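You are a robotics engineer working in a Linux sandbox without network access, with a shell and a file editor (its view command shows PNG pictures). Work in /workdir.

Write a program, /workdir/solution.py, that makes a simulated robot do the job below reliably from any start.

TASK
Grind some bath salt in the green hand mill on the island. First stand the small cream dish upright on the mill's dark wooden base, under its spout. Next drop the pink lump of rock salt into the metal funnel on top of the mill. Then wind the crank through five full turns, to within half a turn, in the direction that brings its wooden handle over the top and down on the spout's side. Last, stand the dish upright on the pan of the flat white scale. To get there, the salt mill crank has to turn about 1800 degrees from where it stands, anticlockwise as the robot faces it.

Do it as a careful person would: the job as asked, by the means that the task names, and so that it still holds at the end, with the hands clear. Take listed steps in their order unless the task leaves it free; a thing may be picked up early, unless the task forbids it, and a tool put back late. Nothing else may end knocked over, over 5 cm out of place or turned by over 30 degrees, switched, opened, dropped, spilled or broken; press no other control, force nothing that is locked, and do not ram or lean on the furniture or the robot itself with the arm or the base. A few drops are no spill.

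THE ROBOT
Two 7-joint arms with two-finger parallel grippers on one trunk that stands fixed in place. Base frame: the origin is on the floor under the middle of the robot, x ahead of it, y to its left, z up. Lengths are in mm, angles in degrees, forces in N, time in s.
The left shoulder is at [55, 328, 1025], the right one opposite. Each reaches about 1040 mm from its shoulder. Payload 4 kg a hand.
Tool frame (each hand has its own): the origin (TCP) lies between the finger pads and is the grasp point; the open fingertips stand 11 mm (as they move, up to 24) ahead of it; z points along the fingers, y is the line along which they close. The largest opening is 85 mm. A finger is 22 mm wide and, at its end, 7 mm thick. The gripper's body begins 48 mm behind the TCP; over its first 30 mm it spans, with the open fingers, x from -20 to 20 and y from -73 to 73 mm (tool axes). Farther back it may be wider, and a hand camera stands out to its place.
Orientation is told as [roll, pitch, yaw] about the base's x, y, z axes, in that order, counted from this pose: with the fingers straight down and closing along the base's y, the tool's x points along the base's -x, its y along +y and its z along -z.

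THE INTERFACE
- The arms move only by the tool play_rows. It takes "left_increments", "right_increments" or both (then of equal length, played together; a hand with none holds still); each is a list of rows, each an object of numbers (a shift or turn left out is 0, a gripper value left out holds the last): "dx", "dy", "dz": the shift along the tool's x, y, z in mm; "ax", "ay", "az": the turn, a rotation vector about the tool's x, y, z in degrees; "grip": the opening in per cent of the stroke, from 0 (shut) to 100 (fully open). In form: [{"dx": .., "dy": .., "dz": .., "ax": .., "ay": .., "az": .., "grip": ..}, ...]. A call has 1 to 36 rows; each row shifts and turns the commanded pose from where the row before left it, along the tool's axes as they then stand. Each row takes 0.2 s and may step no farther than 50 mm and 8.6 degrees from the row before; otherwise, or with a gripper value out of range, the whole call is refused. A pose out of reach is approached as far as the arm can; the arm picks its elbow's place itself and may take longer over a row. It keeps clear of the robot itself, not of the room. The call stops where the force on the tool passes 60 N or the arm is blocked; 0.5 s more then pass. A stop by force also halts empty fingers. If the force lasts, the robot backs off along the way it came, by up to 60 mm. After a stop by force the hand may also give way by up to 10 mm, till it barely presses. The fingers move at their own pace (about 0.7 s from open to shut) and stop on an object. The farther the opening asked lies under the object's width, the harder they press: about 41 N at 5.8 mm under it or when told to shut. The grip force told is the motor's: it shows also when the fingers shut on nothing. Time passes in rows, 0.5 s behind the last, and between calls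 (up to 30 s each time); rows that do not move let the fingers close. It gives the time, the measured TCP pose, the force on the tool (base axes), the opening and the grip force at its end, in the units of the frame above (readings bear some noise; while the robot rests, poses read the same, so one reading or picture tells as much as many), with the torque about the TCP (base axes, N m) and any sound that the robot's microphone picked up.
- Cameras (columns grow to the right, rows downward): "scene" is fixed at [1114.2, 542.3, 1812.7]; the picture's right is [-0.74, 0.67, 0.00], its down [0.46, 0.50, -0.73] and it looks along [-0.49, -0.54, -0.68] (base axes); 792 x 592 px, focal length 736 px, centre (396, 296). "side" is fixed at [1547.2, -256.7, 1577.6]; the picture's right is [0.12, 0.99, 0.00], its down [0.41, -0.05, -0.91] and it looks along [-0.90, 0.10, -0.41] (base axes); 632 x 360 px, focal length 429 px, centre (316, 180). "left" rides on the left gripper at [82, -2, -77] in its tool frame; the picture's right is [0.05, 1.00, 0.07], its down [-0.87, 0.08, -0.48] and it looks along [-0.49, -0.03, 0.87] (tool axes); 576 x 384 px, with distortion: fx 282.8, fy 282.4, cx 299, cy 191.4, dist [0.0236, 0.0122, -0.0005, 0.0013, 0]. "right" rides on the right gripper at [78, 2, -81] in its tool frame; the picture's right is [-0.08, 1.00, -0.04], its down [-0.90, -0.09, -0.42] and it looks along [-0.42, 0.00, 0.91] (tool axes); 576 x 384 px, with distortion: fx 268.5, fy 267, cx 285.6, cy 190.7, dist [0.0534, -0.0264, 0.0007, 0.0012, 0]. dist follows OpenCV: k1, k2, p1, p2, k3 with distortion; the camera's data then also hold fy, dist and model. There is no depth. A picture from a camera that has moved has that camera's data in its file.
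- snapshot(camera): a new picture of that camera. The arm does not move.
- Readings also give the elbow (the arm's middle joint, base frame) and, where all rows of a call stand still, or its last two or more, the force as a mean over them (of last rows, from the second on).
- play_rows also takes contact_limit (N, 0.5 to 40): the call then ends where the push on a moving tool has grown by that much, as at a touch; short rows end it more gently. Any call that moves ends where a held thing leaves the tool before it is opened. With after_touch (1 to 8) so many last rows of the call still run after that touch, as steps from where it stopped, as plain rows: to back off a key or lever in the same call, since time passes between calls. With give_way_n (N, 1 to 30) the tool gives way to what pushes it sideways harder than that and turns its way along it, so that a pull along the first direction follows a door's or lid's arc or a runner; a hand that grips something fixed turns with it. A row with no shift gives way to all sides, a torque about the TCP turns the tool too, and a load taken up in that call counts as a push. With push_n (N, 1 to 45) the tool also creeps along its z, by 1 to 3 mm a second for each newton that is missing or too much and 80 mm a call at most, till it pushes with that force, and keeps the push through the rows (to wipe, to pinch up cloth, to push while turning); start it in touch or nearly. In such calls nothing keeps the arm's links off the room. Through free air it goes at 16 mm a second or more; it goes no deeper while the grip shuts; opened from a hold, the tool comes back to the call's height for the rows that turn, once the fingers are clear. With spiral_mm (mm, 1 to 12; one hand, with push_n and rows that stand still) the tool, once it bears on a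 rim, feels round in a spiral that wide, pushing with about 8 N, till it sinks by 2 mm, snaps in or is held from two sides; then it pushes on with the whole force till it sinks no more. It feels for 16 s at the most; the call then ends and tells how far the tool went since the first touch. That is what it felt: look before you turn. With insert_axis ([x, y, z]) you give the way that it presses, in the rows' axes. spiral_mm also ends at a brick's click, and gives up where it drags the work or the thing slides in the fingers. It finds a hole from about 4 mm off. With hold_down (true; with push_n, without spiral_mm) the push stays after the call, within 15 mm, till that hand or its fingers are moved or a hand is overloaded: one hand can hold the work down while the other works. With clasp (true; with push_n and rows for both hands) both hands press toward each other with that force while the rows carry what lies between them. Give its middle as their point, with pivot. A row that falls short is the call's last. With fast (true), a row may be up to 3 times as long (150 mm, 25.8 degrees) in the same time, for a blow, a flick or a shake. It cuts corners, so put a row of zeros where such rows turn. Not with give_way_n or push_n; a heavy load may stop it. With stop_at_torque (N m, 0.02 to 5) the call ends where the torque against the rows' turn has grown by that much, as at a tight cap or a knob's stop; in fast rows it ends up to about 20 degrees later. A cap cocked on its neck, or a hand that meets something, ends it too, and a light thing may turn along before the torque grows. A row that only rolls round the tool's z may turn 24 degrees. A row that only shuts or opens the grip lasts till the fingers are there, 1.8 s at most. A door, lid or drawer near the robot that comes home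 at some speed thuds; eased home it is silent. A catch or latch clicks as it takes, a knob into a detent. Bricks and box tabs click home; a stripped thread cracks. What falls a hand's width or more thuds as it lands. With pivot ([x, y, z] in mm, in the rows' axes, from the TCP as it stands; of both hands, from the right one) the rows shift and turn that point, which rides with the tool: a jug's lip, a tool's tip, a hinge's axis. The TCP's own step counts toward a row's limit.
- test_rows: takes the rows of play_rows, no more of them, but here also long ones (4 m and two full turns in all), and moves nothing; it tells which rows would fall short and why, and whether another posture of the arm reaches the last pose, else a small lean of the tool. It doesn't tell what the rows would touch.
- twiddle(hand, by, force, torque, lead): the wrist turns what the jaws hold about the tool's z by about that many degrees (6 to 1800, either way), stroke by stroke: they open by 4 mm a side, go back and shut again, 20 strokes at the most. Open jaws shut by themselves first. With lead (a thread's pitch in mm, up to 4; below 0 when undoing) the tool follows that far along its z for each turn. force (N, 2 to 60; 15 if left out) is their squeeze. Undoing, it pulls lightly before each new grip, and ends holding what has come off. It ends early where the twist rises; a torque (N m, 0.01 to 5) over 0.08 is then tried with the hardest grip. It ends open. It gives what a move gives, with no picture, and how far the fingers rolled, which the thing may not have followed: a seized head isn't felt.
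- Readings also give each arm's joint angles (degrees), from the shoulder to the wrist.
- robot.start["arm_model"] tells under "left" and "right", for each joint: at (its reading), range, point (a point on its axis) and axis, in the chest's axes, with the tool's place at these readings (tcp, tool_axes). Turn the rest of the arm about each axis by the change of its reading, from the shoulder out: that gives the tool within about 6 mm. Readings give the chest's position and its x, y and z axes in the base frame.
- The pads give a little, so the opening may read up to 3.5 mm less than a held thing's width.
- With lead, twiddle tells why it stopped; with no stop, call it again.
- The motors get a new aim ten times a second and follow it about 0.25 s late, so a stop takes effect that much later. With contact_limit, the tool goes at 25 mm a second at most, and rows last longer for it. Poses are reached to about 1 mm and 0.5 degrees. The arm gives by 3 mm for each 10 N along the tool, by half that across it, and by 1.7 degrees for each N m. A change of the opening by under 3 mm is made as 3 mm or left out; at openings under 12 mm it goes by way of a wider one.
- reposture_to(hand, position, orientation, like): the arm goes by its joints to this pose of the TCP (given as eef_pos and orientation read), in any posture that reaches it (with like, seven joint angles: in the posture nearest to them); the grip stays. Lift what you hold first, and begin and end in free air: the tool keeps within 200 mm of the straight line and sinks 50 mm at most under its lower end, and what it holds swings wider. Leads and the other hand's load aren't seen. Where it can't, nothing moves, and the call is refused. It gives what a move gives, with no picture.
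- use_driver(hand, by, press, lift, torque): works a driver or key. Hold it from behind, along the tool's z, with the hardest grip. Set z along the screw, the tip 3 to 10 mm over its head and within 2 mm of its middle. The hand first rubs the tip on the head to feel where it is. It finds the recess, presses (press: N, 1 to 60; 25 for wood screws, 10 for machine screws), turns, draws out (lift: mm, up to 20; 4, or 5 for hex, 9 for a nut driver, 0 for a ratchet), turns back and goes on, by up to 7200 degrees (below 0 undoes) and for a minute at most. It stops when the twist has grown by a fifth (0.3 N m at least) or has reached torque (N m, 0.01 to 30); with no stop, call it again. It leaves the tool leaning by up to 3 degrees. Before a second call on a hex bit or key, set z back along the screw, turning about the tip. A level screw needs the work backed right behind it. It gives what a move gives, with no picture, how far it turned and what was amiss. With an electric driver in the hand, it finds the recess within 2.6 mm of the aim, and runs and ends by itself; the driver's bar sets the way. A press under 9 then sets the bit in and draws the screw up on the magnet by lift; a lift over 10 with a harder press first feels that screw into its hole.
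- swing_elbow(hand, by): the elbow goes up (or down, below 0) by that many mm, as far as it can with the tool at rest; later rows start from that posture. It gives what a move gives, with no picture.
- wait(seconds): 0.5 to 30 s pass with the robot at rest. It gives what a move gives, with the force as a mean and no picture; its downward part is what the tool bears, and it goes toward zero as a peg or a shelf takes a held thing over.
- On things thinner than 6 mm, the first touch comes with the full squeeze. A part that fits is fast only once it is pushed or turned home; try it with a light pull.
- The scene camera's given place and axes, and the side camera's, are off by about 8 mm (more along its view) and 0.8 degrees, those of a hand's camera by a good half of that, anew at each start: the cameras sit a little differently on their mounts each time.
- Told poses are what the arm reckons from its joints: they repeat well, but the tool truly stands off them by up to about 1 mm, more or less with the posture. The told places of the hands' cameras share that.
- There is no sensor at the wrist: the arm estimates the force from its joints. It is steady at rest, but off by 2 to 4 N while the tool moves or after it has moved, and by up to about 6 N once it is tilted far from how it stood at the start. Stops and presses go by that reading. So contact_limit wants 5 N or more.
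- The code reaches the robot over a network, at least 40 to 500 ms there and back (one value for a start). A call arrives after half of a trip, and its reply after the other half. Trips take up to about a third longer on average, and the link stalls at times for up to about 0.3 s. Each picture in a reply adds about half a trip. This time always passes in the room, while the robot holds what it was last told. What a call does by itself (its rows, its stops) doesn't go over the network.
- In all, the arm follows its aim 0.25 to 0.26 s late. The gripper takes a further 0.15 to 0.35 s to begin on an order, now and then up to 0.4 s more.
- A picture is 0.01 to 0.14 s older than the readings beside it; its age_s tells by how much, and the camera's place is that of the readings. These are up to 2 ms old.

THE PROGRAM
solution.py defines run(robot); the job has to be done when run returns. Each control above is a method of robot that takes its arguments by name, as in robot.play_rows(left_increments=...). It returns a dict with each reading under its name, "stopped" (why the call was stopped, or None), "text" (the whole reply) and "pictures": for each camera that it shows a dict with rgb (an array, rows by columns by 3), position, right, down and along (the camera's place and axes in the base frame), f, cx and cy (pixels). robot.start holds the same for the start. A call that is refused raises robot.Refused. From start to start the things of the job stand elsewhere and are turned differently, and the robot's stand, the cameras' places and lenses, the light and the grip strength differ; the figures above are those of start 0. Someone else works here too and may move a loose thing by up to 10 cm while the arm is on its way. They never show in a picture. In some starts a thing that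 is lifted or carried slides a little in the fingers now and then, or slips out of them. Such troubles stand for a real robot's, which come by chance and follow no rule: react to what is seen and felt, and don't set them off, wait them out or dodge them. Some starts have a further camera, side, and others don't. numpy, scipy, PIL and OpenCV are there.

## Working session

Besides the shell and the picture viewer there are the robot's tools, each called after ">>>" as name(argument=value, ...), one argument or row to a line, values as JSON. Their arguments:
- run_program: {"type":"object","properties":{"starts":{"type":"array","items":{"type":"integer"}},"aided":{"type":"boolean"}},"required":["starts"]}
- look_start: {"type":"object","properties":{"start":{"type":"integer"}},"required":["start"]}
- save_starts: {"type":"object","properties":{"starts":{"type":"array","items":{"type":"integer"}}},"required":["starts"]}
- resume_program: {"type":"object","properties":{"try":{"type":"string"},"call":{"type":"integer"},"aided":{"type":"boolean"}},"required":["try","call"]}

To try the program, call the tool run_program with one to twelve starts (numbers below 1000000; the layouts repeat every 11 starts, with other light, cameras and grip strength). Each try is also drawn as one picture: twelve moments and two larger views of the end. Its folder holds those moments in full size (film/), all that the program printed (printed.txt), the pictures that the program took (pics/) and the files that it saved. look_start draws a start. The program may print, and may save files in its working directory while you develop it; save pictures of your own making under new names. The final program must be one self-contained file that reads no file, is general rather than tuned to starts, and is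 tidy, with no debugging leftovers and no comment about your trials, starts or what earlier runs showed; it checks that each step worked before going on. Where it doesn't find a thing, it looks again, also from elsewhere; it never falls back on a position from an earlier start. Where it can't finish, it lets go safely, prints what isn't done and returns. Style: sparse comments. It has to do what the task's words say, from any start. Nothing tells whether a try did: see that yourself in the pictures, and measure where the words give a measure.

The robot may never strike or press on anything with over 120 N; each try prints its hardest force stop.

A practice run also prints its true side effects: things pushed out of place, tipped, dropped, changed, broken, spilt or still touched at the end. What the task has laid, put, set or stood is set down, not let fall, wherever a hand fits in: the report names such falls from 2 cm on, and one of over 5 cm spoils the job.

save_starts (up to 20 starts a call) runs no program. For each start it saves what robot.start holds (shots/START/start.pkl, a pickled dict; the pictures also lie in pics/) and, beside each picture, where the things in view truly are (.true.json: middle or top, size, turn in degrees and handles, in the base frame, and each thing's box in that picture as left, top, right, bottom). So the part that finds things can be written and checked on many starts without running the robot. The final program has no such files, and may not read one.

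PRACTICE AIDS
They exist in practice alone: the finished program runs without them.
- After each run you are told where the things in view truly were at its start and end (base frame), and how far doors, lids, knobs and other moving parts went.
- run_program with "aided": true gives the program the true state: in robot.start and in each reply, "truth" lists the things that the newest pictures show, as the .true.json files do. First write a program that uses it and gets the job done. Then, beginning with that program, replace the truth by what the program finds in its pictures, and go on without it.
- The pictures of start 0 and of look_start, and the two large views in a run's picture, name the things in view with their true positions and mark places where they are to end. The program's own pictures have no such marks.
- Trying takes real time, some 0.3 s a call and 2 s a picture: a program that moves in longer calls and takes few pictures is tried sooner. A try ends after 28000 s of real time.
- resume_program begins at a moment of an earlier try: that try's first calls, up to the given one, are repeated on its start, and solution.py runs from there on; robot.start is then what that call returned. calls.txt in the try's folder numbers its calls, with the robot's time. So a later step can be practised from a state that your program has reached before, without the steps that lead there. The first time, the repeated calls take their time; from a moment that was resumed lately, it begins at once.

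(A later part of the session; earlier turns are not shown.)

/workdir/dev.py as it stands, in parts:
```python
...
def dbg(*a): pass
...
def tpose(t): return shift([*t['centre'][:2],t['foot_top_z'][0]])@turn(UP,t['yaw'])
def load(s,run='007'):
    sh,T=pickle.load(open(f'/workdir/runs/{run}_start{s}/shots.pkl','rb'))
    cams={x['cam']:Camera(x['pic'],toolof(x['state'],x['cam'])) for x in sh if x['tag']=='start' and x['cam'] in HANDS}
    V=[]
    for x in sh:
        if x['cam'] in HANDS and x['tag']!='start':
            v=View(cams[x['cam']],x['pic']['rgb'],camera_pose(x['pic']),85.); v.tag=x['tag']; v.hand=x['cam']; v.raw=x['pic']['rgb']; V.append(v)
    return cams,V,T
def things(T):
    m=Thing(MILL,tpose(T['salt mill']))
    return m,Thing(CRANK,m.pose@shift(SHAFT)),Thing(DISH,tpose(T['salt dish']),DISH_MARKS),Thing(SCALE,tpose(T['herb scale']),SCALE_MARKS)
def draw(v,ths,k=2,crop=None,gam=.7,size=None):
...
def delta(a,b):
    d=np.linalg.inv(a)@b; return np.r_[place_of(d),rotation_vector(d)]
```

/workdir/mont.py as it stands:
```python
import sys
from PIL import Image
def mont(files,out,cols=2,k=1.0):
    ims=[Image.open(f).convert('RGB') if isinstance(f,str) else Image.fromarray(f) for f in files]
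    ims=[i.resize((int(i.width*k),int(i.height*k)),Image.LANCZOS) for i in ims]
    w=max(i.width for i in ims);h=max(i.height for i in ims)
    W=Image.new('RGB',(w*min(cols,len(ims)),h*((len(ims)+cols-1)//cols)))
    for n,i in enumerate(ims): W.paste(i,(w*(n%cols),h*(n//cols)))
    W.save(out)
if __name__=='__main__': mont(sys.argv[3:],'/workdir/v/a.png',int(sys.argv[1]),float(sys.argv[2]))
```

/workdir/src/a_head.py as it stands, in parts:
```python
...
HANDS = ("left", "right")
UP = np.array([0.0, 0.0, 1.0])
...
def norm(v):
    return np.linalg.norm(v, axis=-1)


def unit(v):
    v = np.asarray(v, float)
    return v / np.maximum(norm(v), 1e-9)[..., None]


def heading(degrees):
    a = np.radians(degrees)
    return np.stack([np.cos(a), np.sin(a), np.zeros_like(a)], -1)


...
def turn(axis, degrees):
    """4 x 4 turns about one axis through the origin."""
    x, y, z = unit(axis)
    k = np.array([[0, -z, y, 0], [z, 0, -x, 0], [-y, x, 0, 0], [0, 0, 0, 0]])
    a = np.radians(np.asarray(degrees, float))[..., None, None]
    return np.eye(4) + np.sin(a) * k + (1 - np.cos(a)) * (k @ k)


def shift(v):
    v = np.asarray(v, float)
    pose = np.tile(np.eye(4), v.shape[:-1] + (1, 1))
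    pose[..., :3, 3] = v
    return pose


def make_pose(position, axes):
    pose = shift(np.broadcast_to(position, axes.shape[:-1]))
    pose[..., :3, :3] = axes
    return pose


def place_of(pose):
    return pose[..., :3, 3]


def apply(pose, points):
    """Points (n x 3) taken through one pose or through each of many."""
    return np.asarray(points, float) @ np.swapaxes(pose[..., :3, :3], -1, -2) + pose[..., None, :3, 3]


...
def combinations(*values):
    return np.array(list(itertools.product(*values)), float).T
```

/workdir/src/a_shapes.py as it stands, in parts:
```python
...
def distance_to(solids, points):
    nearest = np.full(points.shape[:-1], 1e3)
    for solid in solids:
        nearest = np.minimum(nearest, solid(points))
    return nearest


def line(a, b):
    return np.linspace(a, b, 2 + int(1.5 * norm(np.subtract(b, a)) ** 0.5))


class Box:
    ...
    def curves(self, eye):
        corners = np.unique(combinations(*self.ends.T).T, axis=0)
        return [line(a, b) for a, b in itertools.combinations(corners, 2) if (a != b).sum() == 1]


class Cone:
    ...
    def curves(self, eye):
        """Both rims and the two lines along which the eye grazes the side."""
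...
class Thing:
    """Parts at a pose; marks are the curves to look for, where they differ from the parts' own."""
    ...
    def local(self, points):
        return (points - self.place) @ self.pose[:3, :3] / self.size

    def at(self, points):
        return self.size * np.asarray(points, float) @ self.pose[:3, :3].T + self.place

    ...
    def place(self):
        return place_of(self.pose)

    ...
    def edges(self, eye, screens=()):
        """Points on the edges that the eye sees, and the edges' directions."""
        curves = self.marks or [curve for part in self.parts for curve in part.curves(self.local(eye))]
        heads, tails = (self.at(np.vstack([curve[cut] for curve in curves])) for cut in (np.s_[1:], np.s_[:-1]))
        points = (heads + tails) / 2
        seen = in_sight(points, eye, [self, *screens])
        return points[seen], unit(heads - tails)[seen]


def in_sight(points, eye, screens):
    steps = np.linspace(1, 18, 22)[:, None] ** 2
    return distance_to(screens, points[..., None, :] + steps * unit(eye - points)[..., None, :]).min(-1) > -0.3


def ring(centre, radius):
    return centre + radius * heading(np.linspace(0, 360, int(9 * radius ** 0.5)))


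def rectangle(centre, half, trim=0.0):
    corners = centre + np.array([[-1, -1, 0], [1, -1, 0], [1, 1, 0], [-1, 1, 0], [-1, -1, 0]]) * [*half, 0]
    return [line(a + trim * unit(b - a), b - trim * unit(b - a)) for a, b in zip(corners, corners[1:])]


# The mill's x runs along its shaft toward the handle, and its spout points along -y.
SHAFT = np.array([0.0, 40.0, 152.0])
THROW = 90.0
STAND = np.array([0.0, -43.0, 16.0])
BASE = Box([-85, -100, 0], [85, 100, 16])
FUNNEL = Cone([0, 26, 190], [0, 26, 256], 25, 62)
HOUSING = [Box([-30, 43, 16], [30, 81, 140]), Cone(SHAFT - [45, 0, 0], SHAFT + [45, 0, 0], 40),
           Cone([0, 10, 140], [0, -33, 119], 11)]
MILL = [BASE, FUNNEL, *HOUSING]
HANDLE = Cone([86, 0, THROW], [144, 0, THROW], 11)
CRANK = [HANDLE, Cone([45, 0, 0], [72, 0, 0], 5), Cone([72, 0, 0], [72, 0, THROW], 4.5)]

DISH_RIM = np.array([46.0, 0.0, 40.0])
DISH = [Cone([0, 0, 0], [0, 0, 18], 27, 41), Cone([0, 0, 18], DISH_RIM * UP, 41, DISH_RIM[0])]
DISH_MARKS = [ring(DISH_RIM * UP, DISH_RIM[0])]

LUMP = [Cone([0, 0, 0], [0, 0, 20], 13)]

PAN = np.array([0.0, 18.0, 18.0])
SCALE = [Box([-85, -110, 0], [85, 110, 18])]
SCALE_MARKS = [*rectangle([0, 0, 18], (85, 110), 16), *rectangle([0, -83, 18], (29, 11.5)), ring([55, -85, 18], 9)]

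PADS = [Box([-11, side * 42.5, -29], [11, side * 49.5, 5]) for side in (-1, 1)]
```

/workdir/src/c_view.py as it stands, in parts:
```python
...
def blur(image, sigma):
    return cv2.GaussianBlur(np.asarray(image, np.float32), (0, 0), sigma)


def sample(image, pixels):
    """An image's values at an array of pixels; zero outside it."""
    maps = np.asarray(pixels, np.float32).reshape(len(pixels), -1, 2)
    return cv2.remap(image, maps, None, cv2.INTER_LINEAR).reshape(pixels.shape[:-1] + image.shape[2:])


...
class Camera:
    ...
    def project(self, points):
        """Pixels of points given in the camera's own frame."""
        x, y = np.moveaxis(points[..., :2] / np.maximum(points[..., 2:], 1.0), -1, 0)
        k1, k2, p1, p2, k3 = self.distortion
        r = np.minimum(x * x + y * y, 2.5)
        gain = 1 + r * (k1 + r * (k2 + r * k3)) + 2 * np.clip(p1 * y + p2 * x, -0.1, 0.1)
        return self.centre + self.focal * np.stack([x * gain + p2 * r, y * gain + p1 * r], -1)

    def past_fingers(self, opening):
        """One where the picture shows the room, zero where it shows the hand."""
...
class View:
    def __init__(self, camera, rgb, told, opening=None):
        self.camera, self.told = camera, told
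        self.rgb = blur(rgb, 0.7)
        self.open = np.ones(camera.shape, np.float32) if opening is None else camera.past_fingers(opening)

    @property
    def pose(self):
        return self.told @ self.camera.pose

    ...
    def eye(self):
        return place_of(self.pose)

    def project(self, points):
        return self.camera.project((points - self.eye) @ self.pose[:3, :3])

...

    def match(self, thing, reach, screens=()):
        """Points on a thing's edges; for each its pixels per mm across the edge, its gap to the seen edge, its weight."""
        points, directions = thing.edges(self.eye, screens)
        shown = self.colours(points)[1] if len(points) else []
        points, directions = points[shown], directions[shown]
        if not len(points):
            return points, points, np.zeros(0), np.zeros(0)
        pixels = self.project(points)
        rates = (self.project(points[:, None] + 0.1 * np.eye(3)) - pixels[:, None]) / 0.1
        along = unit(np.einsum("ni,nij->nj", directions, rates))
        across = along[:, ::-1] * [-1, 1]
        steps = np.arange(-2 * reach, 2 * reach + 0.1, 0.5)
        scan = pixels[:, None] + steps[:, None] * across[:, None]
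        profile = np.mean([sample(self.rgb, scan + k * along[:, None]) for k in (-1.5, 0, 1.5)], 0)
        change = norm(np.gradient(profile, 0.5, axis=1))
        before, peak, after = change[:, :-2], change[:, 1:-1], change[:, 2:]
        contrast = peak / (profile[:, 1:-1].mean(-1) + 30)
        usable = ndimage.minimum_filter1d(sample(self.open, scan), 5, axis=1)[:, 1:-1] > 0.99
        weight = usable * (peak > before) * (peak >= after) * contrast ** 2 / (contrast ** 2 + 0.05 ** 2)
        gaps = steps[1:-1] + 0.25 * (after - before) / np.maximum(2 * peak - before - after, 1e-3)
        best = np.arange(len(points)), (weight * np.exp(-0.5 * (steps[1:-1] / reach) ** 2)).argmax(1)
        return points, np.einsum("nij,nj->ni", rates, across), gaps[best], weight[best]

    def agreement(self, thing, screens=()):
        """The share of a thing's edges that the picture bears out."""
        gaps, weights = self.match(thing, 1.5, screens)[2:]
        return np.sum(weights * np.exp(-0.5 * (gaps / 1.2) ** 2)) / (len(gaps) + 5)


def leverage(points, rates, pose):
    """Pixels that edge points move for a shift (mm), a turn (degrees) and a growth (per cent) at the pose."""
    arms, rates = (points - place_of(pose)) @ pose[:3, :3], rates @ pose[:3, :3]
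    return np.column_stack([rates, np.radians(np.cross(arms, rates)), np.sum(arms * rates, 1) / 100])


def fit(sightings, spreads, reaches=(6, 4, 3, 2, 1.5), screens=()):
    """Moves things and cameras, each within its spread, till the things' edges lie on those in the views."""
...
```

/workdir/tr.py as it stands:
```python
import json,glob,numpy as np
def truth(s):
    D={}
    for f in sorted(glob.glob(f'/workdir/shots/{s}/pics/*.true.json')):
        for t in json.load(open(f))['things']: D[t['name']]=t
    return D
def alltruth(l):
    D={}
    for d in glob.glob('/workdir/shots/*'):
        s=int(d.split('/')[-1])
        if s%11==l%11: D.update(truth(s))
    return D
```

View /workdir/v/a.png

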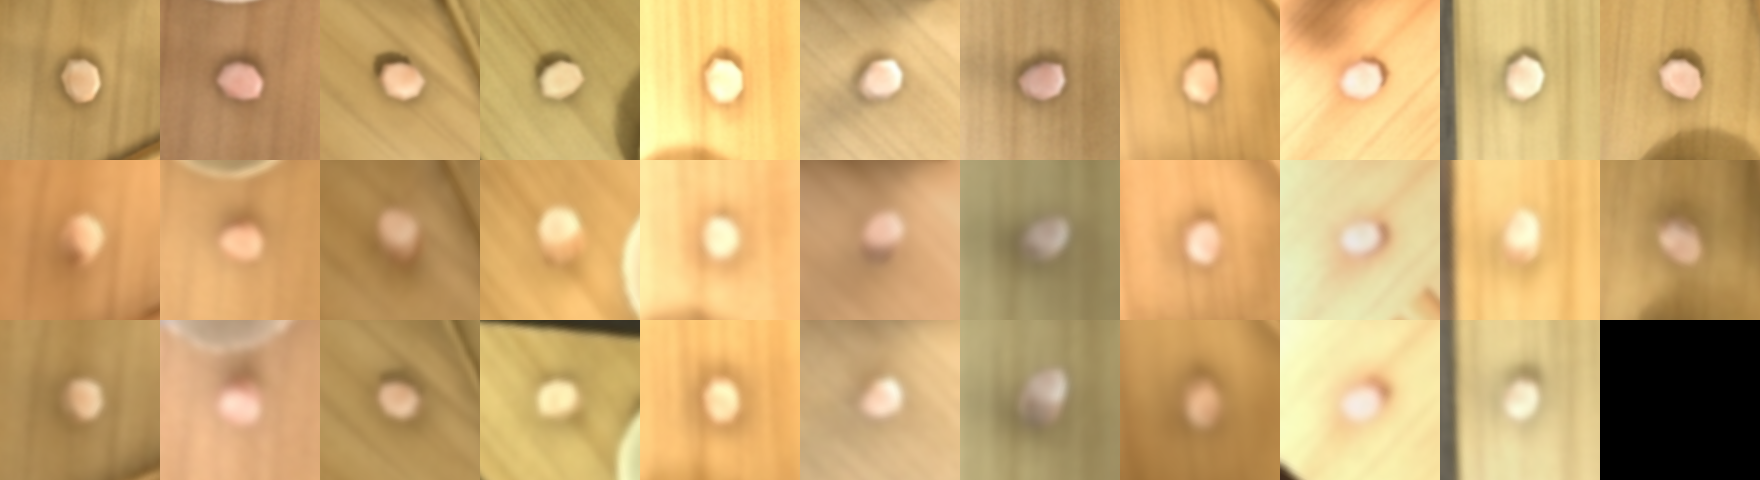

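```bash
cd /workdir; cat >> dev.py <<'E'
def loadcal(s):
    cams,V,T=load(s)
    for h,p in pickle.load(open(f'/workdir/v/cal{s}.pkl','rb')).items(): cams[h].pose=p
    return cams,V,T
E
cat > t6.py <<'E'
from dev import *
from tr import alltruth
ims=[]; R={}
for s in range(22,33):
    cams,V,T=loadcal(s); m,c,d,sc=things(T)
    r=Thing([Box([-760,-30,-50],[600,30,0])],sc.pose@shift([0,245,150]))
    fit([(v,r) for v in V],{r:[0,15,15,0,0,2,0]},(10,8,6,4,3,2),[m]); print(s,delta(sc.pose,r.pose)[[1,2,5]],'mill',sc.local(m.place)[:2],'dish',sc.local(d.place)[:2],'lump',sc.local(np.array(T['rock salt lump']['centre']))[:2],'mortar',sc.local(np.array(T['granite mortar']['centre']))[:2])
    if s==22: ims+=[draw(V[5],[r],1.5),draw(V[0],[r],1.5)]
    # pad marks
    for h in HANDS:
        cam=cams[h]; v=View(cam,np.mean([v.raw for v in V if v.hand==h],0),cam.mount); p=Thing(PADS,shift([0,0,1]))
        fit([(v,p)]*3+[(w,x) for w in V if w.hand==h for x in (m,sc)],{cam:[3,3,3,.3,.3,.3,0]},(6,4,3,2),[m])
        for nm,a,b,sp in (('far',(-11,42.5,-24),(-11,42.5,2),[0,1,0]),('tip',(-7,42.5,6),(7,42.5,6),[0,0,2]),('in',(11,43.8,-24),(11,43.8,2),[0,1,0]),('out',(11,49.7,-24),(11,49.7,2),[0,1,0]),('rear',(11,44.5,-28),(11,49,-28),[0,0,1]),('top',(11,44,6),(11,49,6),[0,0,2])):
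            x=Thing([],np.eye(4),[line(a,b)]); fit([(v,x)],{x:sp+[0]*4},(3,2)); R.setdefault(nm,[]).append(x.place)
for k,v in R.items(): print(k,np.round(10*np.mean(v,0)),np.round(10*np.std(v,0)))
T=alltruth(1); sc=Thing([],tpose(T['herb scale']))
for n,t in T.items():
    p=sc.local(np.array(t.get('centre',t.get('top'))))
    if p[2]>0: print(n,p.round().astype(int),t.get('size',''),end='; ')
mont(ims,'v/a.png',2)
E
python3 t6.py
```

```text
22 [241.6 160.9  -0.4] mill [-716.2  -85.9] dish [-389.3 -158.7] lump [-321.3  -24.1] mortar [-180.4    2.7]
23 [242.3 159.9  -0.3] mill [-740.8   98. ] dish [-390.6 -157. ] lump [-483.4 -141.2] mortar [-211.1    0.1]
24 [238.5 162.6   0.1] mill [-763.6 -128.5] dish [-520.7 -105.2] lump [-340.9  -20.3] mortar [-210.5   39.9]
25 [239.6 160.7  -0.2] mill [-716.9  -69.7] dish [-501.5  -97.3] lump [-408.4 -137.7] mortar [-209.8   39.8]
26 [239.3 161.7   0.2] mill [-710.3  -59.8] dish [-471.8 -157.6] lump [-363.8 -125.8] mortar [-231.4   93. ]
27 [240.7 158.1  -0.7] mill [-743.2  -23.3] dish [-559.3 -142.1] lump [-526.8   12. ] mortar [-210.    41.7]
28 [244.5 158.7  -0.4] mill [-746.2 -120. ] dish [-510.1  -56.1] lump [-343.1 -118. ] mortar [-210.3   41.7]
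29 [239.4 162.3   0.1] mill [-723.5 -122.1] dish [-343.  -135.8] lump [-542.5  -29.3] mortar [-210.4   39.7]
30 [240.3 160.6  -0.2] mill [-638.5  120.9] dish [-488.6 -154.9] lump [-594.7  -70. ] mortar [-210.    40.3]
31 [240.2 160.8  -0.2] mill [-663.2  122.4] dish [-675.2 -164.8] lump [-380.2 -165.7] mortar [-210.7   40.3]
32 [241.9 158.8  -0.4] mill [-729.   -36.6] dish [-558.3  -13.4] lump [-464.1  -26.7] mortar [-209.2   41.4]
far [0. 2. 0.] [0. 2. 0.]
tip [ 0.  0. 23.] [0. 0. 7.]
in [0. 3. 0.] [0. 2. 0.]
out [ 0. -4.  0.] [0. 2. 0.]
rear [ 0.  0. -1.] [0. 0. 1.]
top [0. 0. 3.] [0. 0. 3.]
salt dish [-391 -157   21] [96.0, 91.0, 41.0]; stand under the mill's chute [-753   57   16] [80.0, 80.0]; rock salt lump [-483 -141   10] [27.0, 23.0, 20.0]; salt mill [-741   98  129] [170.0, 200.0, 257.0]; salt mill crank [-634  107  228] ; herb scale pan [ 0 18 18] [146.0, 140.0]; open tea sachet [ 209 -139    6] ; herb scale tare button [ 54 -86  19] ; open bath salt sachet [ 289 -139    6] ; granite pestle [-177 -141   18] [141.0, 42.0, 42.0]; herb scale [0 0 9] [170.0, 220.0, 18.0]; open foot soak sachet [ 368 -139    6] ; resin tear [-417   61   13] [22.0, 16.0, 14.0]; 
```

View /workdir/v/a.png

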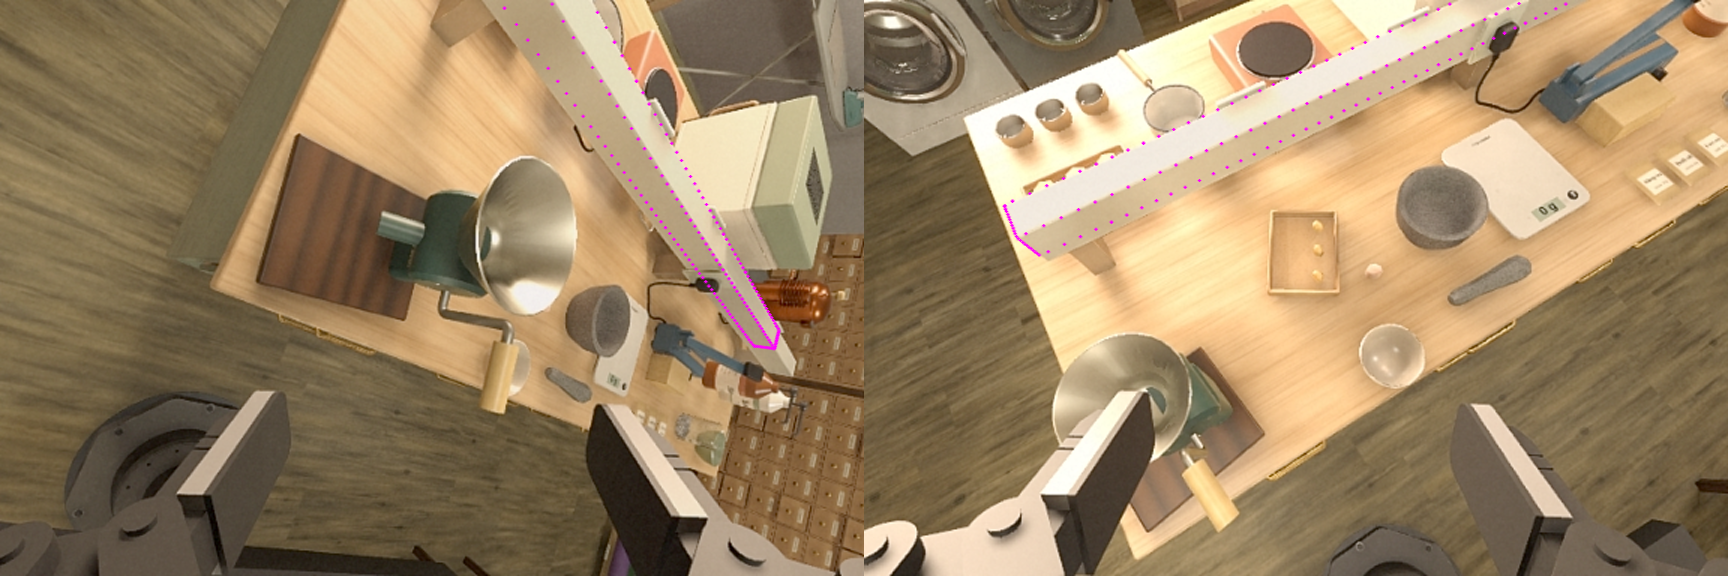

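```bash
cd /workdir; python3 - <<'E'
s=open('src/a_shapes.py').read()
i=s.index("# The mill's x runs")
s=s[:i]+'''# The mill's x runs along its shaft toward the handle, and its spout points along -y.
SHAFT = np.array([0.0, 40.0, 152.0])
THROW = 90.0
STAND = np.array([0.0, -43.0, 16.0])
BASE = Box([-85, -100, 0], [85, 100, 16])
FUNNEL = Cone([0, 25.5, 190], [0, 25.5, 256], 25, 62)
DRUM = Cone(SHAFT - [45, 0, 0], SHAFT + [45, 0, 0], 40)
HOUSING = [DRUM, Box([-30, 45, 16], [30, 83, 140]), Cone([0, 10, 140], [0, -35, 118], 11)]
MILL = [BASE, FUNNEL, *HOUSING]
MILL_MARKS = [ring(FUNNEL.b, FUNNEL.radii[1]), *rectangle(STAND * UP, BASE.ends[1, :2])]
HANDLE = Cone([84, 0, THROW], [142, 0, THROW], 11)
CRANK = [HANDLE, Cone([45, 0, 0], [70, 0, 0], 5), Cone([70, 0, 0], [70, 0, THROW], 4.5)]

RIM = np.array([48.0, 0.0, 40.0])
DISH = [Cone([0, 0, 0], [0, 0, 18], 27, 42), Cone([0, 0, 18], RIM * UP, 42, RIM[0])]
DISH_MARKS = [ring(RIM * UP, RIM[0])]

LUMP = [Cone([0, 0, -10], [0, 0, 10], 13)]

PAN = np.array([0.0, 18.0, 18.0])
SCALE = [Box([-85, -110, 0], [85, 110, 18])]
SCALE_MARKS = [*rectangle(PAN * UP, (85, 110), 16), *rectangle([0, -83, 18], (29, 11.5)), ring([55, -85, 18], 9)]

RAIL = [Box([-800, -30, 90], [700, 30, 160])]
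RAIL_MARKS = [np.linspace([-700, y, z], [500, y, z], 25) for y, z in ((-30, 90), (-30, 160), (30, 160))]

PAD_MARKS = [line(a, b) * [1, side, 1] for side in (-1, 1) for a, b in (
    ([-11, 42.7, -24], [-11, 42.7, 2]), ([11, 44.1, -24], [11, 44.1, 2]), ([11, 49.3, -24], [11, 49.3, 2]),
    ([-7, 42.5, 8.3], [7, 42.5, 8.3]), ([11, 44.5, -28.1], [11, 49, -28.1]), ([11, 44, 6.3], [11, 49, 6.3]))]


'''
s=s.replace('''        curves = self.marks or [curve for part in self.parts for curve in part.curves(self.local(eye))]
        heads, tails = (self.at(np.vstack([curve[cut] for curve in curves])) for cut in (np.s_[1:], np.s_[:-1]))
        points = (heads + tails) / 2
        seen = in_sight(points, eye, [self, *screens])
        return points[seen], unit(heads - tails)[seen]
''','''        tails, heads = self.at(segments(self.marks or sum((part.curves(self.local(eye)) for part in self.parts), [])))
        points = (heads + tails) / 2
        seen = in_sight(points, eye, [self, *screens])
        return points[seen], unit(heads - tails)[seen]


def segments(curves):
    return np.concatenate([[curve[:-1], curve[1:]] for curve in curves], 1)
''')
open('src/a_shapes.py','w').write(s)
s=open('src/c_view.py').read()
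s=s.replace('''else camera.past_fingers(opening)
''','''else camera.past_fingers(opening)
        dy, dx = np.gradient(self.rgb, axis=(0, 1)) / (self.rgb.mean(-1, keepdims=True) + 30)
        xx, yy, xy = ((a * b).sum(-1, keepdims=True) for a, b in ((dx, dx), (dy, dy), (dx, dy)))
        self.grain = blur(np.dstack([yy - xx, -2 * xy]) / (xx + yy + 0.04 ** 2), 1.5)
''')
s=s.replace('''    def match(self''','''    def support(self, marks, poses):
        """For each pose, how well edges in the picture run along the marks."""
        tails, heads = (self.project(apply(poses, ends)) for ends in segments(marks))
        x, y = np.moveaxis(unit(heads - tails), -1, 0)
        grain = sample(self.grain * self.open[..., None], (heads + tails) / 2)
        return np.mean(grain[..., 0] * (x * x - y * y) + grain[..., 1] * 2 * x * y, -1)

    def match(self''')
i=s.index('    def agreement'); j=s.index('def leverage')
s=s[:i].rstrip()+'''


def agreement(views, thing, screens=()):
    """The share of a thing's edges that the views bear out."""
    gaps, weights = np.hstack([view.match(thing, 2, screens)[2:] for view in views])
    return np.sum(weights * np.exp(-0.5 * (gaps / 1.5) ** 2)) / (len(gaps) + 10)


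'''+s[j:]
open('src/c_view.py','w').write(s)
E
cat > src/d_find.py <<'E'
# ---------------------------------------------------------------- finding things

WORKTOP = 900.0  # the usual height; the search starts there
CELL = 4.0
ROOM = np.mgrid[100:1200:CELL, -1200:900:CELL, 0:1][..., 0].transpose(1, 2, 0)
CAMERA_PLAY = [4, 4, 9, 0.4, 0.4, 0.4, 0]


def patch(centre, half, step):
    return centre + np.mgrid[-half:half + 1e-3:step, -half:half + 1e-3:step, 0:1][..., 0].transpose(1, 2, 0)


def peaks(scores, count, width):
    """Indices of the highest local maxima above zero."""
    found = np.argwhere((scores == ndimage.maximum_filter(scores, width)) & (scores > 0))
    return sorted(map(tuple, found), key=lambda index: -scores[index])[:count]


def tint(rgb):
    """Redness, blueness and brightness on a log scale."""
    red, green, blue = np.moveaxis(np.log(rgb + 4), -1, 0)
    return np.stack([red - green, blue - green, green], -1)


def tint_at(view, points):
    colours, shown = view.colours(points)
    return np.median(tint(colours[shown]), 0) if shown.any() else np.full(3, np.nan)


def best_pose(views, marks, poses):
    poses = poses.reshape(-1, 4, 4)
    return poses[sum(view.support(marks, poses) for view in views).argmax()]


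def ring_map(view, centres, radius):
    shown, scores = sample(np.ones_like(view.open), view.project(centres)) > 0, np.zeros(centres.shape[:-1])
    if shown.any():
        scores[shown] = view.support([radius * 1.01 * heading(np.linspace(0, 360, 23))], shift(centres[shown]))
    return np.maximum(scores, 0)


def pad_sighting(camera, views):
    """Corrects a camera by where it sees its own open fingers."""
    view = View(camera, np.mean([view.rgb for view in views], 0), camera.mount)
    pads = Thing([], np.eye(4), PAD_MARKS)
    across = np.arange(-15, 16, 1.5)
    errors = combinations(across, across, np.arange(-30, 31, 1.5)).T @ view.pose[:3, :3].T
    camera.pose = camera.pose @ shift(-place_of(best_pose([view], PAD_MARKS, shift(errors))) @ view.pose[:3, :3])
    fit([(view, pads)], {camera: [3, 3, 3, 0, 0, 0, 0]})
    return view, pads


def find_mill(views):
    centres = ROOM + (WORKTOP + FUNNEL.b[2]) * UP
    scores = sum(blur(ndimage.maximum_filter(ring_map(view, centres, FUNNEL.radii[1]), 5) ** 3, 1) for view in views)
    nearby = shift(combinations(*[range(-8, 9, 4)] * 2, range(-18, 19, 6)).T)[:, None]
    found = []
    for index in peaks(scores, 4, 15):
        poses = shift(centres[index]) @ nearby @ turn(UP, np.arange(0, 360, 5)) @ shift(-FUNNEL.b)
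        near = [view for view in views if view.colours(centres[index] - np.outer([0, 120, 240], UP))[1].any()]
        support = sum((view.support(MILL_MARKS, poses) for view in near), np.zeros(poses.shape[:2]))
        for (yaw,) in peaks(support.max(0), 3, 9):
            mill = Thing(MILL, poses[support[:, yaw].argmax(), yaw])
            fit([(view, mill) for view in near], {mill: [8, 8, 8, 0, 0, 5, 1]}, (6, 4, 3))
            found.append((agreement(near, mill), mill))
    dbg('mill', np.round([100 * f[0] for f in found]))  #DBG
    return strongest(found, 0.3)


def strongest(found, least):
    score, thing = max(found, key=lambda pair: pair[0], default=(0, None))
    return thing if score > least else None


def find_crank(views, mill):
    hub = make_pose(mill.at(SHAFT), mill.pose[:3, :3])
    cranks = [Thing(CRANK, hub @ turn([1, 0, 0], angle), size=mill.size) for angle in range(0, 360, 3)]
    crank = max(cranks, key=lambda crank: agreement(views, crank, [mill]))
    fit([(view, crank) for view in views], {crank: [0, 0, 0, 3, 0, 0, 0]}, (3, 2, 1.5), [mill])
    dbg('crank', round(agreement(views, crank, [mill]), 2))  #DBG
    return strongest([(agreement(views, crank, [mill]), crank)], 0.25)


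def find_scale(views, table):
    """Tries the outline, display and key of the scale wherever a wide pale patch lies."""
    centres, found = ROOM + (table + PAN[2]) * UP, []
    scores = np.zeros(centres.shape[:2])
    for view in views:
        colours, shown = view.colours(centres)
        blue = np.log(colours[..., 2] + 30)
        around = blur(blue * shown, 30) / np.maximum(blur(shown, 30), 1e-3)
        scores += blur(np.maximum(ndimage.minimum_filter((blue - around) * shown, 17), 0), 5)
    for index in peaks(scores, 8, 25):
        near = [view for view in views if view.colours(ring(centres[index], 60))[1].mean() > 0.5]
        if near:
            poses = shift(patch(centres[index], 48, 6))[:, :, None] @ turn(UP, np.arange(0, 180, 5))
            pose = best_pose(near, rectangle([0, 0, 0], SCALE[0].ends[1, :2], 45), poses) @ shift(-PAN * UP)
            for flip in (0, 180):
                scale = Thing(SCALE, pose @ turn(UP, flip), SCALE_MARKS)
                fit([(view, scale) for view in near], {scale: [8, 8, 1, 0, 0, 5, 2]}, (4, 3, 2))
                found.append((agreement(near, scale), scale))
    dbg('scale', np.round([100 * f[0] for f in found]))  #DBG
    return strongest(found, 0.45)


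def find_rail(views, scale):
    """The socket rail that runs along the island behind the scale."""
    yaw, back = combinations(np.arange(-30, 31, 1.0), range(130, 400, 4))
    poses = scale.pose @ turn(UP, yaw) @ shift(np.outer(back, [0, 1, 0]))
    rail = Thing(RAIL, best_pose(views, RAIL_MARKS, poses), RAIL_MARKS)
    fit([(view, rail) for view in views], {rail: [0, 5, 2, 0, 0, 1, 0]}, (4, 3, 2))
    return rail


def find_dish(views, centres, screens):
    """The upright dish, standing on one of the given places."""
    found, rims = [], centres + RIM * UP
    scores = sum(blur(ndimage.maximum_filter(ring_map(view, rims, RIM[0]), 3) ** 3, 1) for view in views)
    for index in peaks(scores * (distance_to(screens, rims) > 0), 6, 7):
        dish = Thing(DISH, shift(centres[index]), DISH_MARKS)
        inside, around = dish.at(ring(30 * UP, 28)), dish.at(ring(0 * UP, 70))
        near = [view for view in views if (view.colours(inside)[1] & in_sight(inside, view.eye, screens)).mean() > 0.6]
        if near:
            fit([(view, dish) for view in near], {dish: [8, 8, 0, 0, 0, 0, 2]}, (4, 3, 2), screens)
            red, blue, bright = np.mean([tint_at(view, inside) - tint_at(view, around) for view in near], 0)
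            dbg('  dish', dish.place, round(dish.size, 2), np.round([100 * red, 100 * blue, 100 * bright]), round(agreement(near, dish, screens), 2))  #DBG
            if red > -0.3 and bright > -0.3 and abs(dish.size - 1) < 0.08:
                found.append((agreement(near, dish, screens), dish))
    return strongest(found, 0.3)


def find_lump(views, centres, screens):
    """A lump-sized spot that is bluer than the even wood around it, but no less red."""
    scores, seen = np.zeros((2, *centres.shape[:2]))
    centres = centres - LUMP[0].a
    spokes = np.round(26 / norm(centres[0, 1] - centres[0, 0]) * heading(np.arange(0, 360, 30))[:, :2]).astype(int)
    for view in views:
        colours, shown = view.colours(centres)
        tints = blur(tint(colours), 1)
        low, middle, high = np.sort([np.roll(tints, spoke, (0, 1)) for spoke in spokes], 0)[[2, 6, 9]]
        red, _, bright = np.moveaxis(tints - middle, -1, 0)
        wood = (middle[..., 0] - middle[..., 1] > 0.2) & (middle[..., 2] > 4.3) & ((high - low)[..., 2] < 0.6)
        scores += shown * wood * (red > -0.25) * (bright > -0.15) * np.clip((tints - high)[..., 1], 0, 0.2)
        seen += shown
    scores = blur(scores / (seen + 0.5) ** 0.7, 1) * (distance_to(screens, centres) > 8)
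    dbg('lump', [(centres[i][:2].round().tolist(), round(100 * scores[i])) for i in peaks(scores, 3, 9)])  #DBG
    return strongest([(scores[index], Thing(LUMP, shift(centres[index]))) for index in peaks(scores, 1, 9)], 0.05)


E
cat > t7.py <<'E'
from dev import *
import dev
dev.dbg=lambda *a:print('   ',*a)
for s in map(int,sys.argv[1:]):
    cams,V,T=load(s); m0,c0,d0,s0=things(T); S=[v for v in V if v.tag=='survey']; ref=pickle.load(open(f'v/cal{s}.pkl','rb')); ts=[time.time()]
    for h in HANDS:
        pad_sighting(cams[h],[v for v in S if v.hand==h])
    for v in V: v.open=v.camera.past_fingers(85)
    print(s,*[delta(ref[h],cams[h].pose)[:3] for h in HANDS]); ts.append(time.time())
    m=find_mill(S); ts.append(time.time()); zt=m.place[2]
    sc=find_scale(S,zt); ts.append(time.time()); r=find_rail(S,sc); ts.append(time.time())
    back=Thing([Box([-2000,-30,-50],[2000,2000,160])],r.pose)
    d=find_dish(S,ROOM+zt*UP,[m,back]); ts.append(time.time()); l=find_lump(S,ROOM+zt*UP,[m,back,sc]+[d]*bool(d)); ts.append(time.time())
    c=find_crank([v for v in V if v.tag=='mill'],m); ts.append(time.time())
    print('  => mill',delta(m0.pose,m.pose)[[0,1,2,5]],'crank',c and delta(c0.pose,c.pose)[3:4],'scale',delta(s0.pose,sc.pose)[[0,1,5]],'rail',delta(s0.pose,r.pose)[[1,5]],'dish',d and (d.place-d0.place)[:2],'lump',l and (l.place-T['rock salt lump']['centre'])[:2],np.diff(ts))
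E
python3 t7.py 22 23 24
```

```text
22 [-1.   0.7  0.9] [ 0.9  0.2 -0.9]Traceback (most recent call last):
  File "/workdir/t7.py", line 10, in <module>
    m=find_mill(S); ts.append(time.time()); zt=m.place[2]
  File "d_find", line 55, in find_mill
  File "d_find", line 55, in <genexpr>
  File "d_find", line 38, in ring_map
    for h,p in pickle.load(open(f'/workdir/v/cal{s}.pkl','rb')).items(): cams[h].pose=p
                        ^^^^^^^^^^^^^^^^^^^^^^^^^^^^^^^^^^^^^^^^^^^^^^^^^^^^^^^^^^^^^^^
  File "c_view", line 79, in support
  File "c_view", line 10, in sample
    def load(s,run='007'):
               ^^^^^^^^^^^
cv2.error: OpenCV(4.12.0) /io/opencv/modules/imgproc/src/imgwarp.cpp:1713: error: (-215:Assertion failed) dst.cols < SHRT_MAX && dst.rows < SHRT_MAX && src.cols < SHRT_MAX && src.rows < SHRT_MAX in function 'remap'
```

```bash
cd /workdir; python3 - <<'E'
s=open('src/c_view.py').read()
s=s.replace('''    maps = np.asarray(pixels, np.float32).reshape(len(pixels), -1, 2)
    return cv2.remap(image, maps, None, cv2.INTER_LINEAR).reshape(pixels.shape[:-1] + image.shape[2:])
''','''    maps = np.resize(pixels.astype(np.float32), (pixels.size // 1024 + 1, 512, 2))
    return np.resize(cv2.remap(image, maps, None, cv2.INTER_LINEAR), pixels.shape[:-1] + image.shape[2:])
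''')
open('src/c_view.py','w').write(s)
E
python3 t7.py 22 23 24
```

```text
22 [-1.   0.7  0.9] [ 0.9  0.2 -0.9]
    mill [74. 59. 48. 21. 19. 19. 35. 36. 34. 21. 17. 18.]
    scale [49. 79. 29. 20. 28. 31. 26. 23. 23. 22. 30. 31. 28. 32. 30. 29.]
      dish [ 602.  -115.7  897. ] 1.0 [-11.  20.   6.] 0.77
      dish [ 947.3 -573.1  897. ] 1.0 [  2.  -4. -10.] 0.38
      dish [ 775.6 -327.2  897. ] 1.0 [ -7.  11. -29.] 0.4
      dish [ 783.2 -289.2  897. ] 1.0 [-10.  20. -33.] 0.4
      dish [788.8 -62.  897. ] 0.99 [ 1. -1.  6.] 0.35
      dish [ 812.  -340.6  897. ] 1.03 [ -1.   1. -25.] 0.36
    lump [([748.0, -172.0], 20), ([680.0, -788.0], 10), ([672.0, -708.0], 10)]
    crank 0.69
  => mill [ 2.2 -1.3  1.  -0. ] crank [-1.7] scale [-0.4 -2.9 -0.1] rail [240.   -0.3] dish [-2.   0.3] lump [4. 0.] [0.7 5.6 2.7 0.3 1.3 0.2 0.6]
23 [-0.9 -0.1 -0.2] [ 0.9  1.6 -0.2]
    mill [64. 39. 42. 23. 19. 20. 18. 19. 17. 17. 16. 21.]
    scale [46. 76. 28. 29. 48. 23. 21. 19. 29. 21. 31. 27. 29. 23. 25. 25.]
      dish [518.9 143.6 903.5] 1.01 [-12.  17.  17.] 0.73
      dish [ 951.5 -871.7  903.5] 1.02 [  6. -11. -27.] 0.41
      dish [698.5   4.6 903.5] 1.02 [ -5.   8. -25.] 0.34
      dish [ 883.4 -321.3  903.5] 1.02 [ 2. -3. -6.] 0.41
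      dish [689.8 -30.4 903.5] 1.02 [ -5.   7. -21.] 0.33
      dish [ 916.6 -899.6  903.5] 1.02 [ 12. -16. -38.] 0.41
    lump [([528.0, 240.0], 16), ([564.0, -116.0], 9), ([984.0, -928.0], 8)]
    crank 0.6
  => mill [ 1.7 -2.3  1.5  0.2] crank [-1.8] scale [-2.3 -0.2  0.1] rail [242.  -0.] dish [-3.1 -0.4] lump [0. 2.] [0.6 6.3 2.6 0.2 1.5 0.3 0.6]
24 [ 2.1 -4.6  1.4] [-0.6  0.5 -0.6]
    mill [74. 50. 48. 24. 24. 25. 23. 23. 22. 19. 22. 20.]
    scale [32. 36. 13. 15. 34. 36. 44. 72. 28. 29. 25. 23. 22. 25. 31. 22.]
      dish [ 541.4 -305.6  894.7] 1.0 [-13.  27.  22.] 0.76
      dish [ 404.3 -584.4  894.7] 1.01 [ -7.  20. -43.] 0.41
      dish [ 694.2 -175.5  894.7] 1.0 [ 10.  -0. -71.] 0.49
      dish [ 393.2 -639.1  894.7] 1.0 [-3.  5.  3.] 0.41
      dish [794.2  57.1 894.7] 1.01 [ 0. -1. -4.] 0.24
    lump [([460.0, -488.0], 16), ([292.0, -476.0], 12), ([728.0, -372.0], 10)]
    crank 0.74
  => mill [ 2.5  1.2  3.7 -0.7] crank [-0.3] scale [-0.2  3.9 -0.3] rail [237.4  -0.1] dish [-1.6 -0.6] lump [-3. -1.] [0.6 5.9 2.4 0.2 1.4 0.2 0.6]
```

```bash
cd /workdir; python3 - <<'E'
s=open('src/c_view.py').read()
i=s.index("        profile = np.mean("); j=s.index("        gaps = steps[1:-1]")
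s=s[:i]+'''        strips = np.array([sample(self.rgb, scan + k * along[:, None]) for k in (-1.5, 0, 1.5)])
        change = norm(np.gradient(strips.mean(0), 0.5, axis=1))
        doubt = 0.04 * (strips.mean((0, -1)) + 30) + 0.7 * norm(strips[2] - strips[0])
        strength = (ndimage.minimum_filter1d(sample(self.open, scan), 5) > 0.99) * change ** 2 / (change ** 2 + doubt ** 2)
        before, peak, after = change[:, :-2], change[:, 1:-1], change[:, 2:]
        weight = (peak > before) * (peak >= after) * strength[:, 1:-1]
'''+s[j:]
open('src/c_view.py','w').write(s)
s=open('src/d_find.py').read()
i=s.index("            dbg('  dish'"); j=s.index("            if red > -0.3")
s=s[:i]+s[j:]
s=s.replace('''dish))
    return strongest(found, 0.3)''','''dish))
    dbg('dish', np.round([100 * f[0] for f in found]))  #DBG
    return strongest(found, 0.3)''')
open('src/d_find.py','w').write(s)
E
export OMP_NUM_THREADS=1 OPENBLAS_NUM_THREADS=1; python3 t7.py 25 26 27 28 > v/o1.txt & python3 t7.py 29 30 31 32 > v/o2.txt; wait; cat v/o1.txt v/o2.txt
```

```text
25 [-1.9  0.9  0.5] [-2.   2.3 -0.5]
    mill [55. 35. 30. 16. 10. 11. 14. 11. 12. 22. 20. 17.]
    scale [22. 21. 44. 80. 17. 19. 24. 21. 24. 24. 20. 20. 16. 14. 22. 24.]
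    dish [62. 37. 37. 32. 19.  8.]
    lump [([452.0, -556.0], 17), ([748.0, -532.0], 6), ([260.0, -772.0], 6)]
    crank 0.52
  => mill [-4.   1.8 -4.5 -0.2] crank [1.2] scale [ 5.3 -1.5  0.5] rail [243.6  -0. ] dish [-2.1 -1.6] lump [ 0. -3.] [0.7 4.6 2.3 0.3 1.5 0.2 0.6]
26 [-2.  -0.6 -1.5] [-0.8  1.3 -1.5]
    mill [50. 29. 25. 13. 14.  8. 10. 13.  9.  9.  9.  9.]
    scale [44. 65. 17. 17. 17. 14. 18. 13. 20. 26. 20. 18. 28. 24. 15. 15.]
    dish [64. 27. 23. 34. 30.]
    lump [([592.0, 52.0], 18), ([556.0, -596.0], 13), ([556.0, -676.0], 12)]
    crank 0.39
  => mill [ 3.3 -2.6  9.6 -0.2] crank [-0.2] scale [-0.1 -3.3  0.3] rail [236.1   0.2] dish [-2.5 -4.9] lump [-1. -5.] [0.5 6.9 3.1 0.3 1.7 0.2 0.6]
27 [-1.1 -0.8 -1.6] [ 0.7 -1.1  1. ]
    mill [52. 34. 30. 12. 13. 11. 14. 15. 14.  9.  9. 11.]
    scale [27. 22. 43. 79. 20. 19. 20. 22. 24. 14. 20. 22. 21. 18. 23. 21.]
    dish [62. 11.]
    lump [([624.0, -336.0], 15), ([304.0, -448.0], 9), ([892.0, -344.0], 4)]
    crank 0.39
  => mill [ 1.8 -1.4 -4.   0.8] crank [-0.7] scale [ 3.5 -2.8 -0.5] rail [239.4  -0.6] dish [-4.3  0.6] lump [-3. -3.] [0.6 6.1 2.1 0.2 1.3 0.2 0.6]
28 [-1.9  2.3  0.6] [0.2 1.2 0.8]
    mill [54. 34. 33. 13. 13. 12. 15. 11. 16. 13. 13. 12.]
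    scale [45. 67. 18. 17. 17. 17. 21. 21. 19. 25. 19. 25. 23. 19. 22. 27.]
    dish [69. 26. 48. 28. 19.]
    lump [([772.0, -176.0], 25), ([756.0, -728.0], 7), ([1036.0, -940.0], 7)]
    crank 0.46
  => mill [0.2 1.  1.4 1.1] crank [1.3] scale [-0.2 -2.  -0.4] rail [240.5  -0.5] dish [-1.5 -2.1] lump [ 7. -2.] [0.6 6.  2.7 0.2 1.4 0.2 0.6]
29 [1.  2.2 1.2] [-0.8 -1.2  0.8]
    mill [12. 11. 10. 13. 15. 16. 14. 10.  9. 49. 24. 29.]
    scale [46. 70. 18. 17. 23. 23. 14. 14. 17. 11. 16. 13. 15. 15. 24. 28.]
    dish [61. 50. 22. 30.]
    lump [([672.0, 136.0], 24), ([456.0, -684.0], 9), ([444.0, -764.0], 9)]
    crank 0.29
  => mill [ 1.4  0.3 -7.  -0.3] crank [-1.2] scale [ 2.5 -5.6 -0.3] rail [242.9  -0.2] dish [-2.  -3.5] lump [0. 2.] [0.7 5.5 2.9 0.2 1.2 0.2 0.6]
30 [-0.9  2.2 -0.2] [ 0.5  0.4 -1.8]
    mill [54. 32. 32. 13. 13. 11. 16. 20. 15. 11. 11. 12.]
    scale [49. 64. 14. 14. 16. 22. 11. 10. 28. 30. 11. 10. 14. 14. 19. 20.]
    dish [66. 35. 33. 32. 21. 25.]
    lump [([504.0, 44.0], 18), ([1028.0, -576.0], 12), ([1084.0, -632.0], 11)]
    crank 0.37
  => mill [ 0.1 -2.5 -1.5 -0.4] crank [-1.3] scale [-0.  -0.3 -0. ] rail [243.   -0.1] dish [-1.1  0.7] lump [-4.  2.] [0.6 5.5 2.9 0.2 1.4 0.2 0.6]
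31 [-1.2  0.9  0.3] [ 0.1  3.1 -0.7]
    mill [59. 33. 31.  7.  8.  7. 15. 17. 11. 11. 12. 10.]
    scale [48. 71. 17. 18. 28. 27. 30. 30. 28. 28. 18. 22. 23. 27. 19. 17.]
    dish [74. 23. 24. 27.]
    lump [([556.0, -316.0], 16), ([572.0, -896.0], 9), ([584.0, -472.0], 9)]
    crank 0.5
  => mill [ 4.4  0.1  6.8 -0.4] crank [0.1] scale [-4.  -3.1  0. ] rail [236.2  -0.2] dish [-1.6 -0.5] lump [ 1. -1.] [0.5 6.1 2.8 0.3 1.3 0.3 0.6]
32 [1.9 2.3 0. ] [-1.1  0.9 -1.4]
    mill [61. 35. 31. 11.  9.  9. 17. 11. 12. 10. 14.  8.]
    scale [44. 63. 19. 18. 21. 19. 25. 20. 33. 30. 28. 22. 17. 21. 21. 18.]
    dish [62. 24. 29. 37. 28. 29.]
    lump [([644.0, 200.0], 15), ([556.0, -152.0], 8), ([912.0, -1000.0], 8)]
    crank 0.35
  => mill [-3.4 -0.8 -2.6 -0.9] crank [-2.7] scale [-0.4 -4.1 -0.5] rail [240.   -0.8] dish [-1.6  0.7] lump [3. 3.] [0.6 5.2 2.8 0.3 1.5 0.3 0.6]
```

```bash
cd /workdir; python3 - <<'E'
s=open('src/d_find.py').read()
s+='''class Clutter:
    """Whatever else stands in front of the rail: the space through which no view sees bare wood."""

    STEP = 8.0
    LOW, HIGH = np.array([-1100.0, -620.0, 0.0]), np.array([700.0, -30.0, 240.0])

    def __init__(self, views, rail, known):
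        self.rail = rail
        self.cells = rail.at(np.moveaxis(np.mgrid[[np.s_[a:b:self.STEP] for a, b in zip(self.LOW, self.HIGH)]], 0, -1))
        ground = self.cells[:, :, 0]
        taken = distance_to(known, self.cells[:, :, :6]).min(-1) < 14
        middle = ~taken & (Cone(known[0].place, known[1].place, 120)(ground) < 0)
        free = np.zeros(self.cells.shape[:-1], bool)
        for view in views:
            colours, shown = view.colours(ground[middle])
            if shown.sum() > 200:
                warmth, bright = np.moveaxis(tint(view.rgb) @ [[1, 0], [-1, 0], [0, 1]], -1, 0)
                usual = np.percentile(tint(colours[shown]) @ [[1, 0], [-1, 0], [0, 1]], 65, axis=0)
                wood = (warmth > usual[0] - 0.22) & (bright > usual[1] - 0.75) & (usual[0] > 0.3)
                free |= sample(wood * view.open, view.project(self.cells)) > 0.9
        labels = ndimage.label(ndimage.binary_opening(free[..., 0], iterations=2))[0]
        main = labels == np.bincount(labels[middle], minlength=2)[1:].argmax() + 1
        island = cv2.fillConvexPoly(np.zeros(main.shape, np.uint8), cv2.convexHull(np.argwhere((main | middle).T)), 1)
        self.inland = self.STEP * ndimage.distance_transform_edt(island)
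        feet = ndimage.binary_opening(~free[..., 2] & ~taken & (self.inland > 20))
        self.filled = ~free & ndimage.binary_dilation(feet, iterations=3)[..., None]
        self.filled[..., :4] |= feet[..., None]
        self.filled &= ~taken[..., None]
        self.distance = self.STEP * (ndimage.distance_transform_edt(~self.filled) - 1)

    def __call__(self, points):
        local = self.rail.local(points)
        index = np.moveaxis((local - self.LOW) / self.STEP, -1, 0)
        beyond = norm(local - np.clip(local, self.LOW, self.HIGH))
        return ndimage.map_coordinates(self.distance, index, order=1, mode="nearest") + 0.8 * beyond


'''
open('src/d_find.py','w').write(s)
E
cat > t8.py <<'E'
from dev import *
ims=[]
for s in range(22,33):
    cams,V,T=loadcal(s); m,c,d,sc=things(T); r=Thing(RAIL,sc.pose@shift([0,240,0])); l=Thing(LUMP,shift(T['rock salt lump']['centre']))
    t=time.time(); C=Clutter([v for v in V if v.tag in('survey','mill')],r,[m,sc,d,l]); print(round(time.time()-t,1),end=' ')
    H=(C.filled*np.arange(1,C.filled.shape[2]+1)).max(-1)*8
    cs=[v.colours(C.cells[:,:,0]) for v in V]; im=(sum(a*b[...,None] for a,b in cs)/np.maximum(sum(b for a,b in cs),1)[...,None]).astype(np.uint8)
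    col=cv2.applyColorMap(H.astype(np.uint8),cv2.COLORMAP_JET)[...,::-1]
    im=np.where(H[...,None]>0,col,im); im[(C.inland>0)&(C.inland<9)]=255
    ims.append(cv2.resize(np.ascontiguousarray(im.transpose(1,0,2)[::-1]),None,fx=2.7,fy=2.7,interpolation=0))
ims.append(cv2.applyColorMap(np.tile(np.repeat(np.arange(0,250,50),100),(50,1)).astype(np.uint8),cv2.COLORMAP_JET)[...,::-1].copy())
mont(ims,'v/a.png',3)
E
python3 t8.py
```

```text
0.2 0.2 0.2 0.2 0.2 0.2 0.2 0.2 0.2 0.2 0.2 
```

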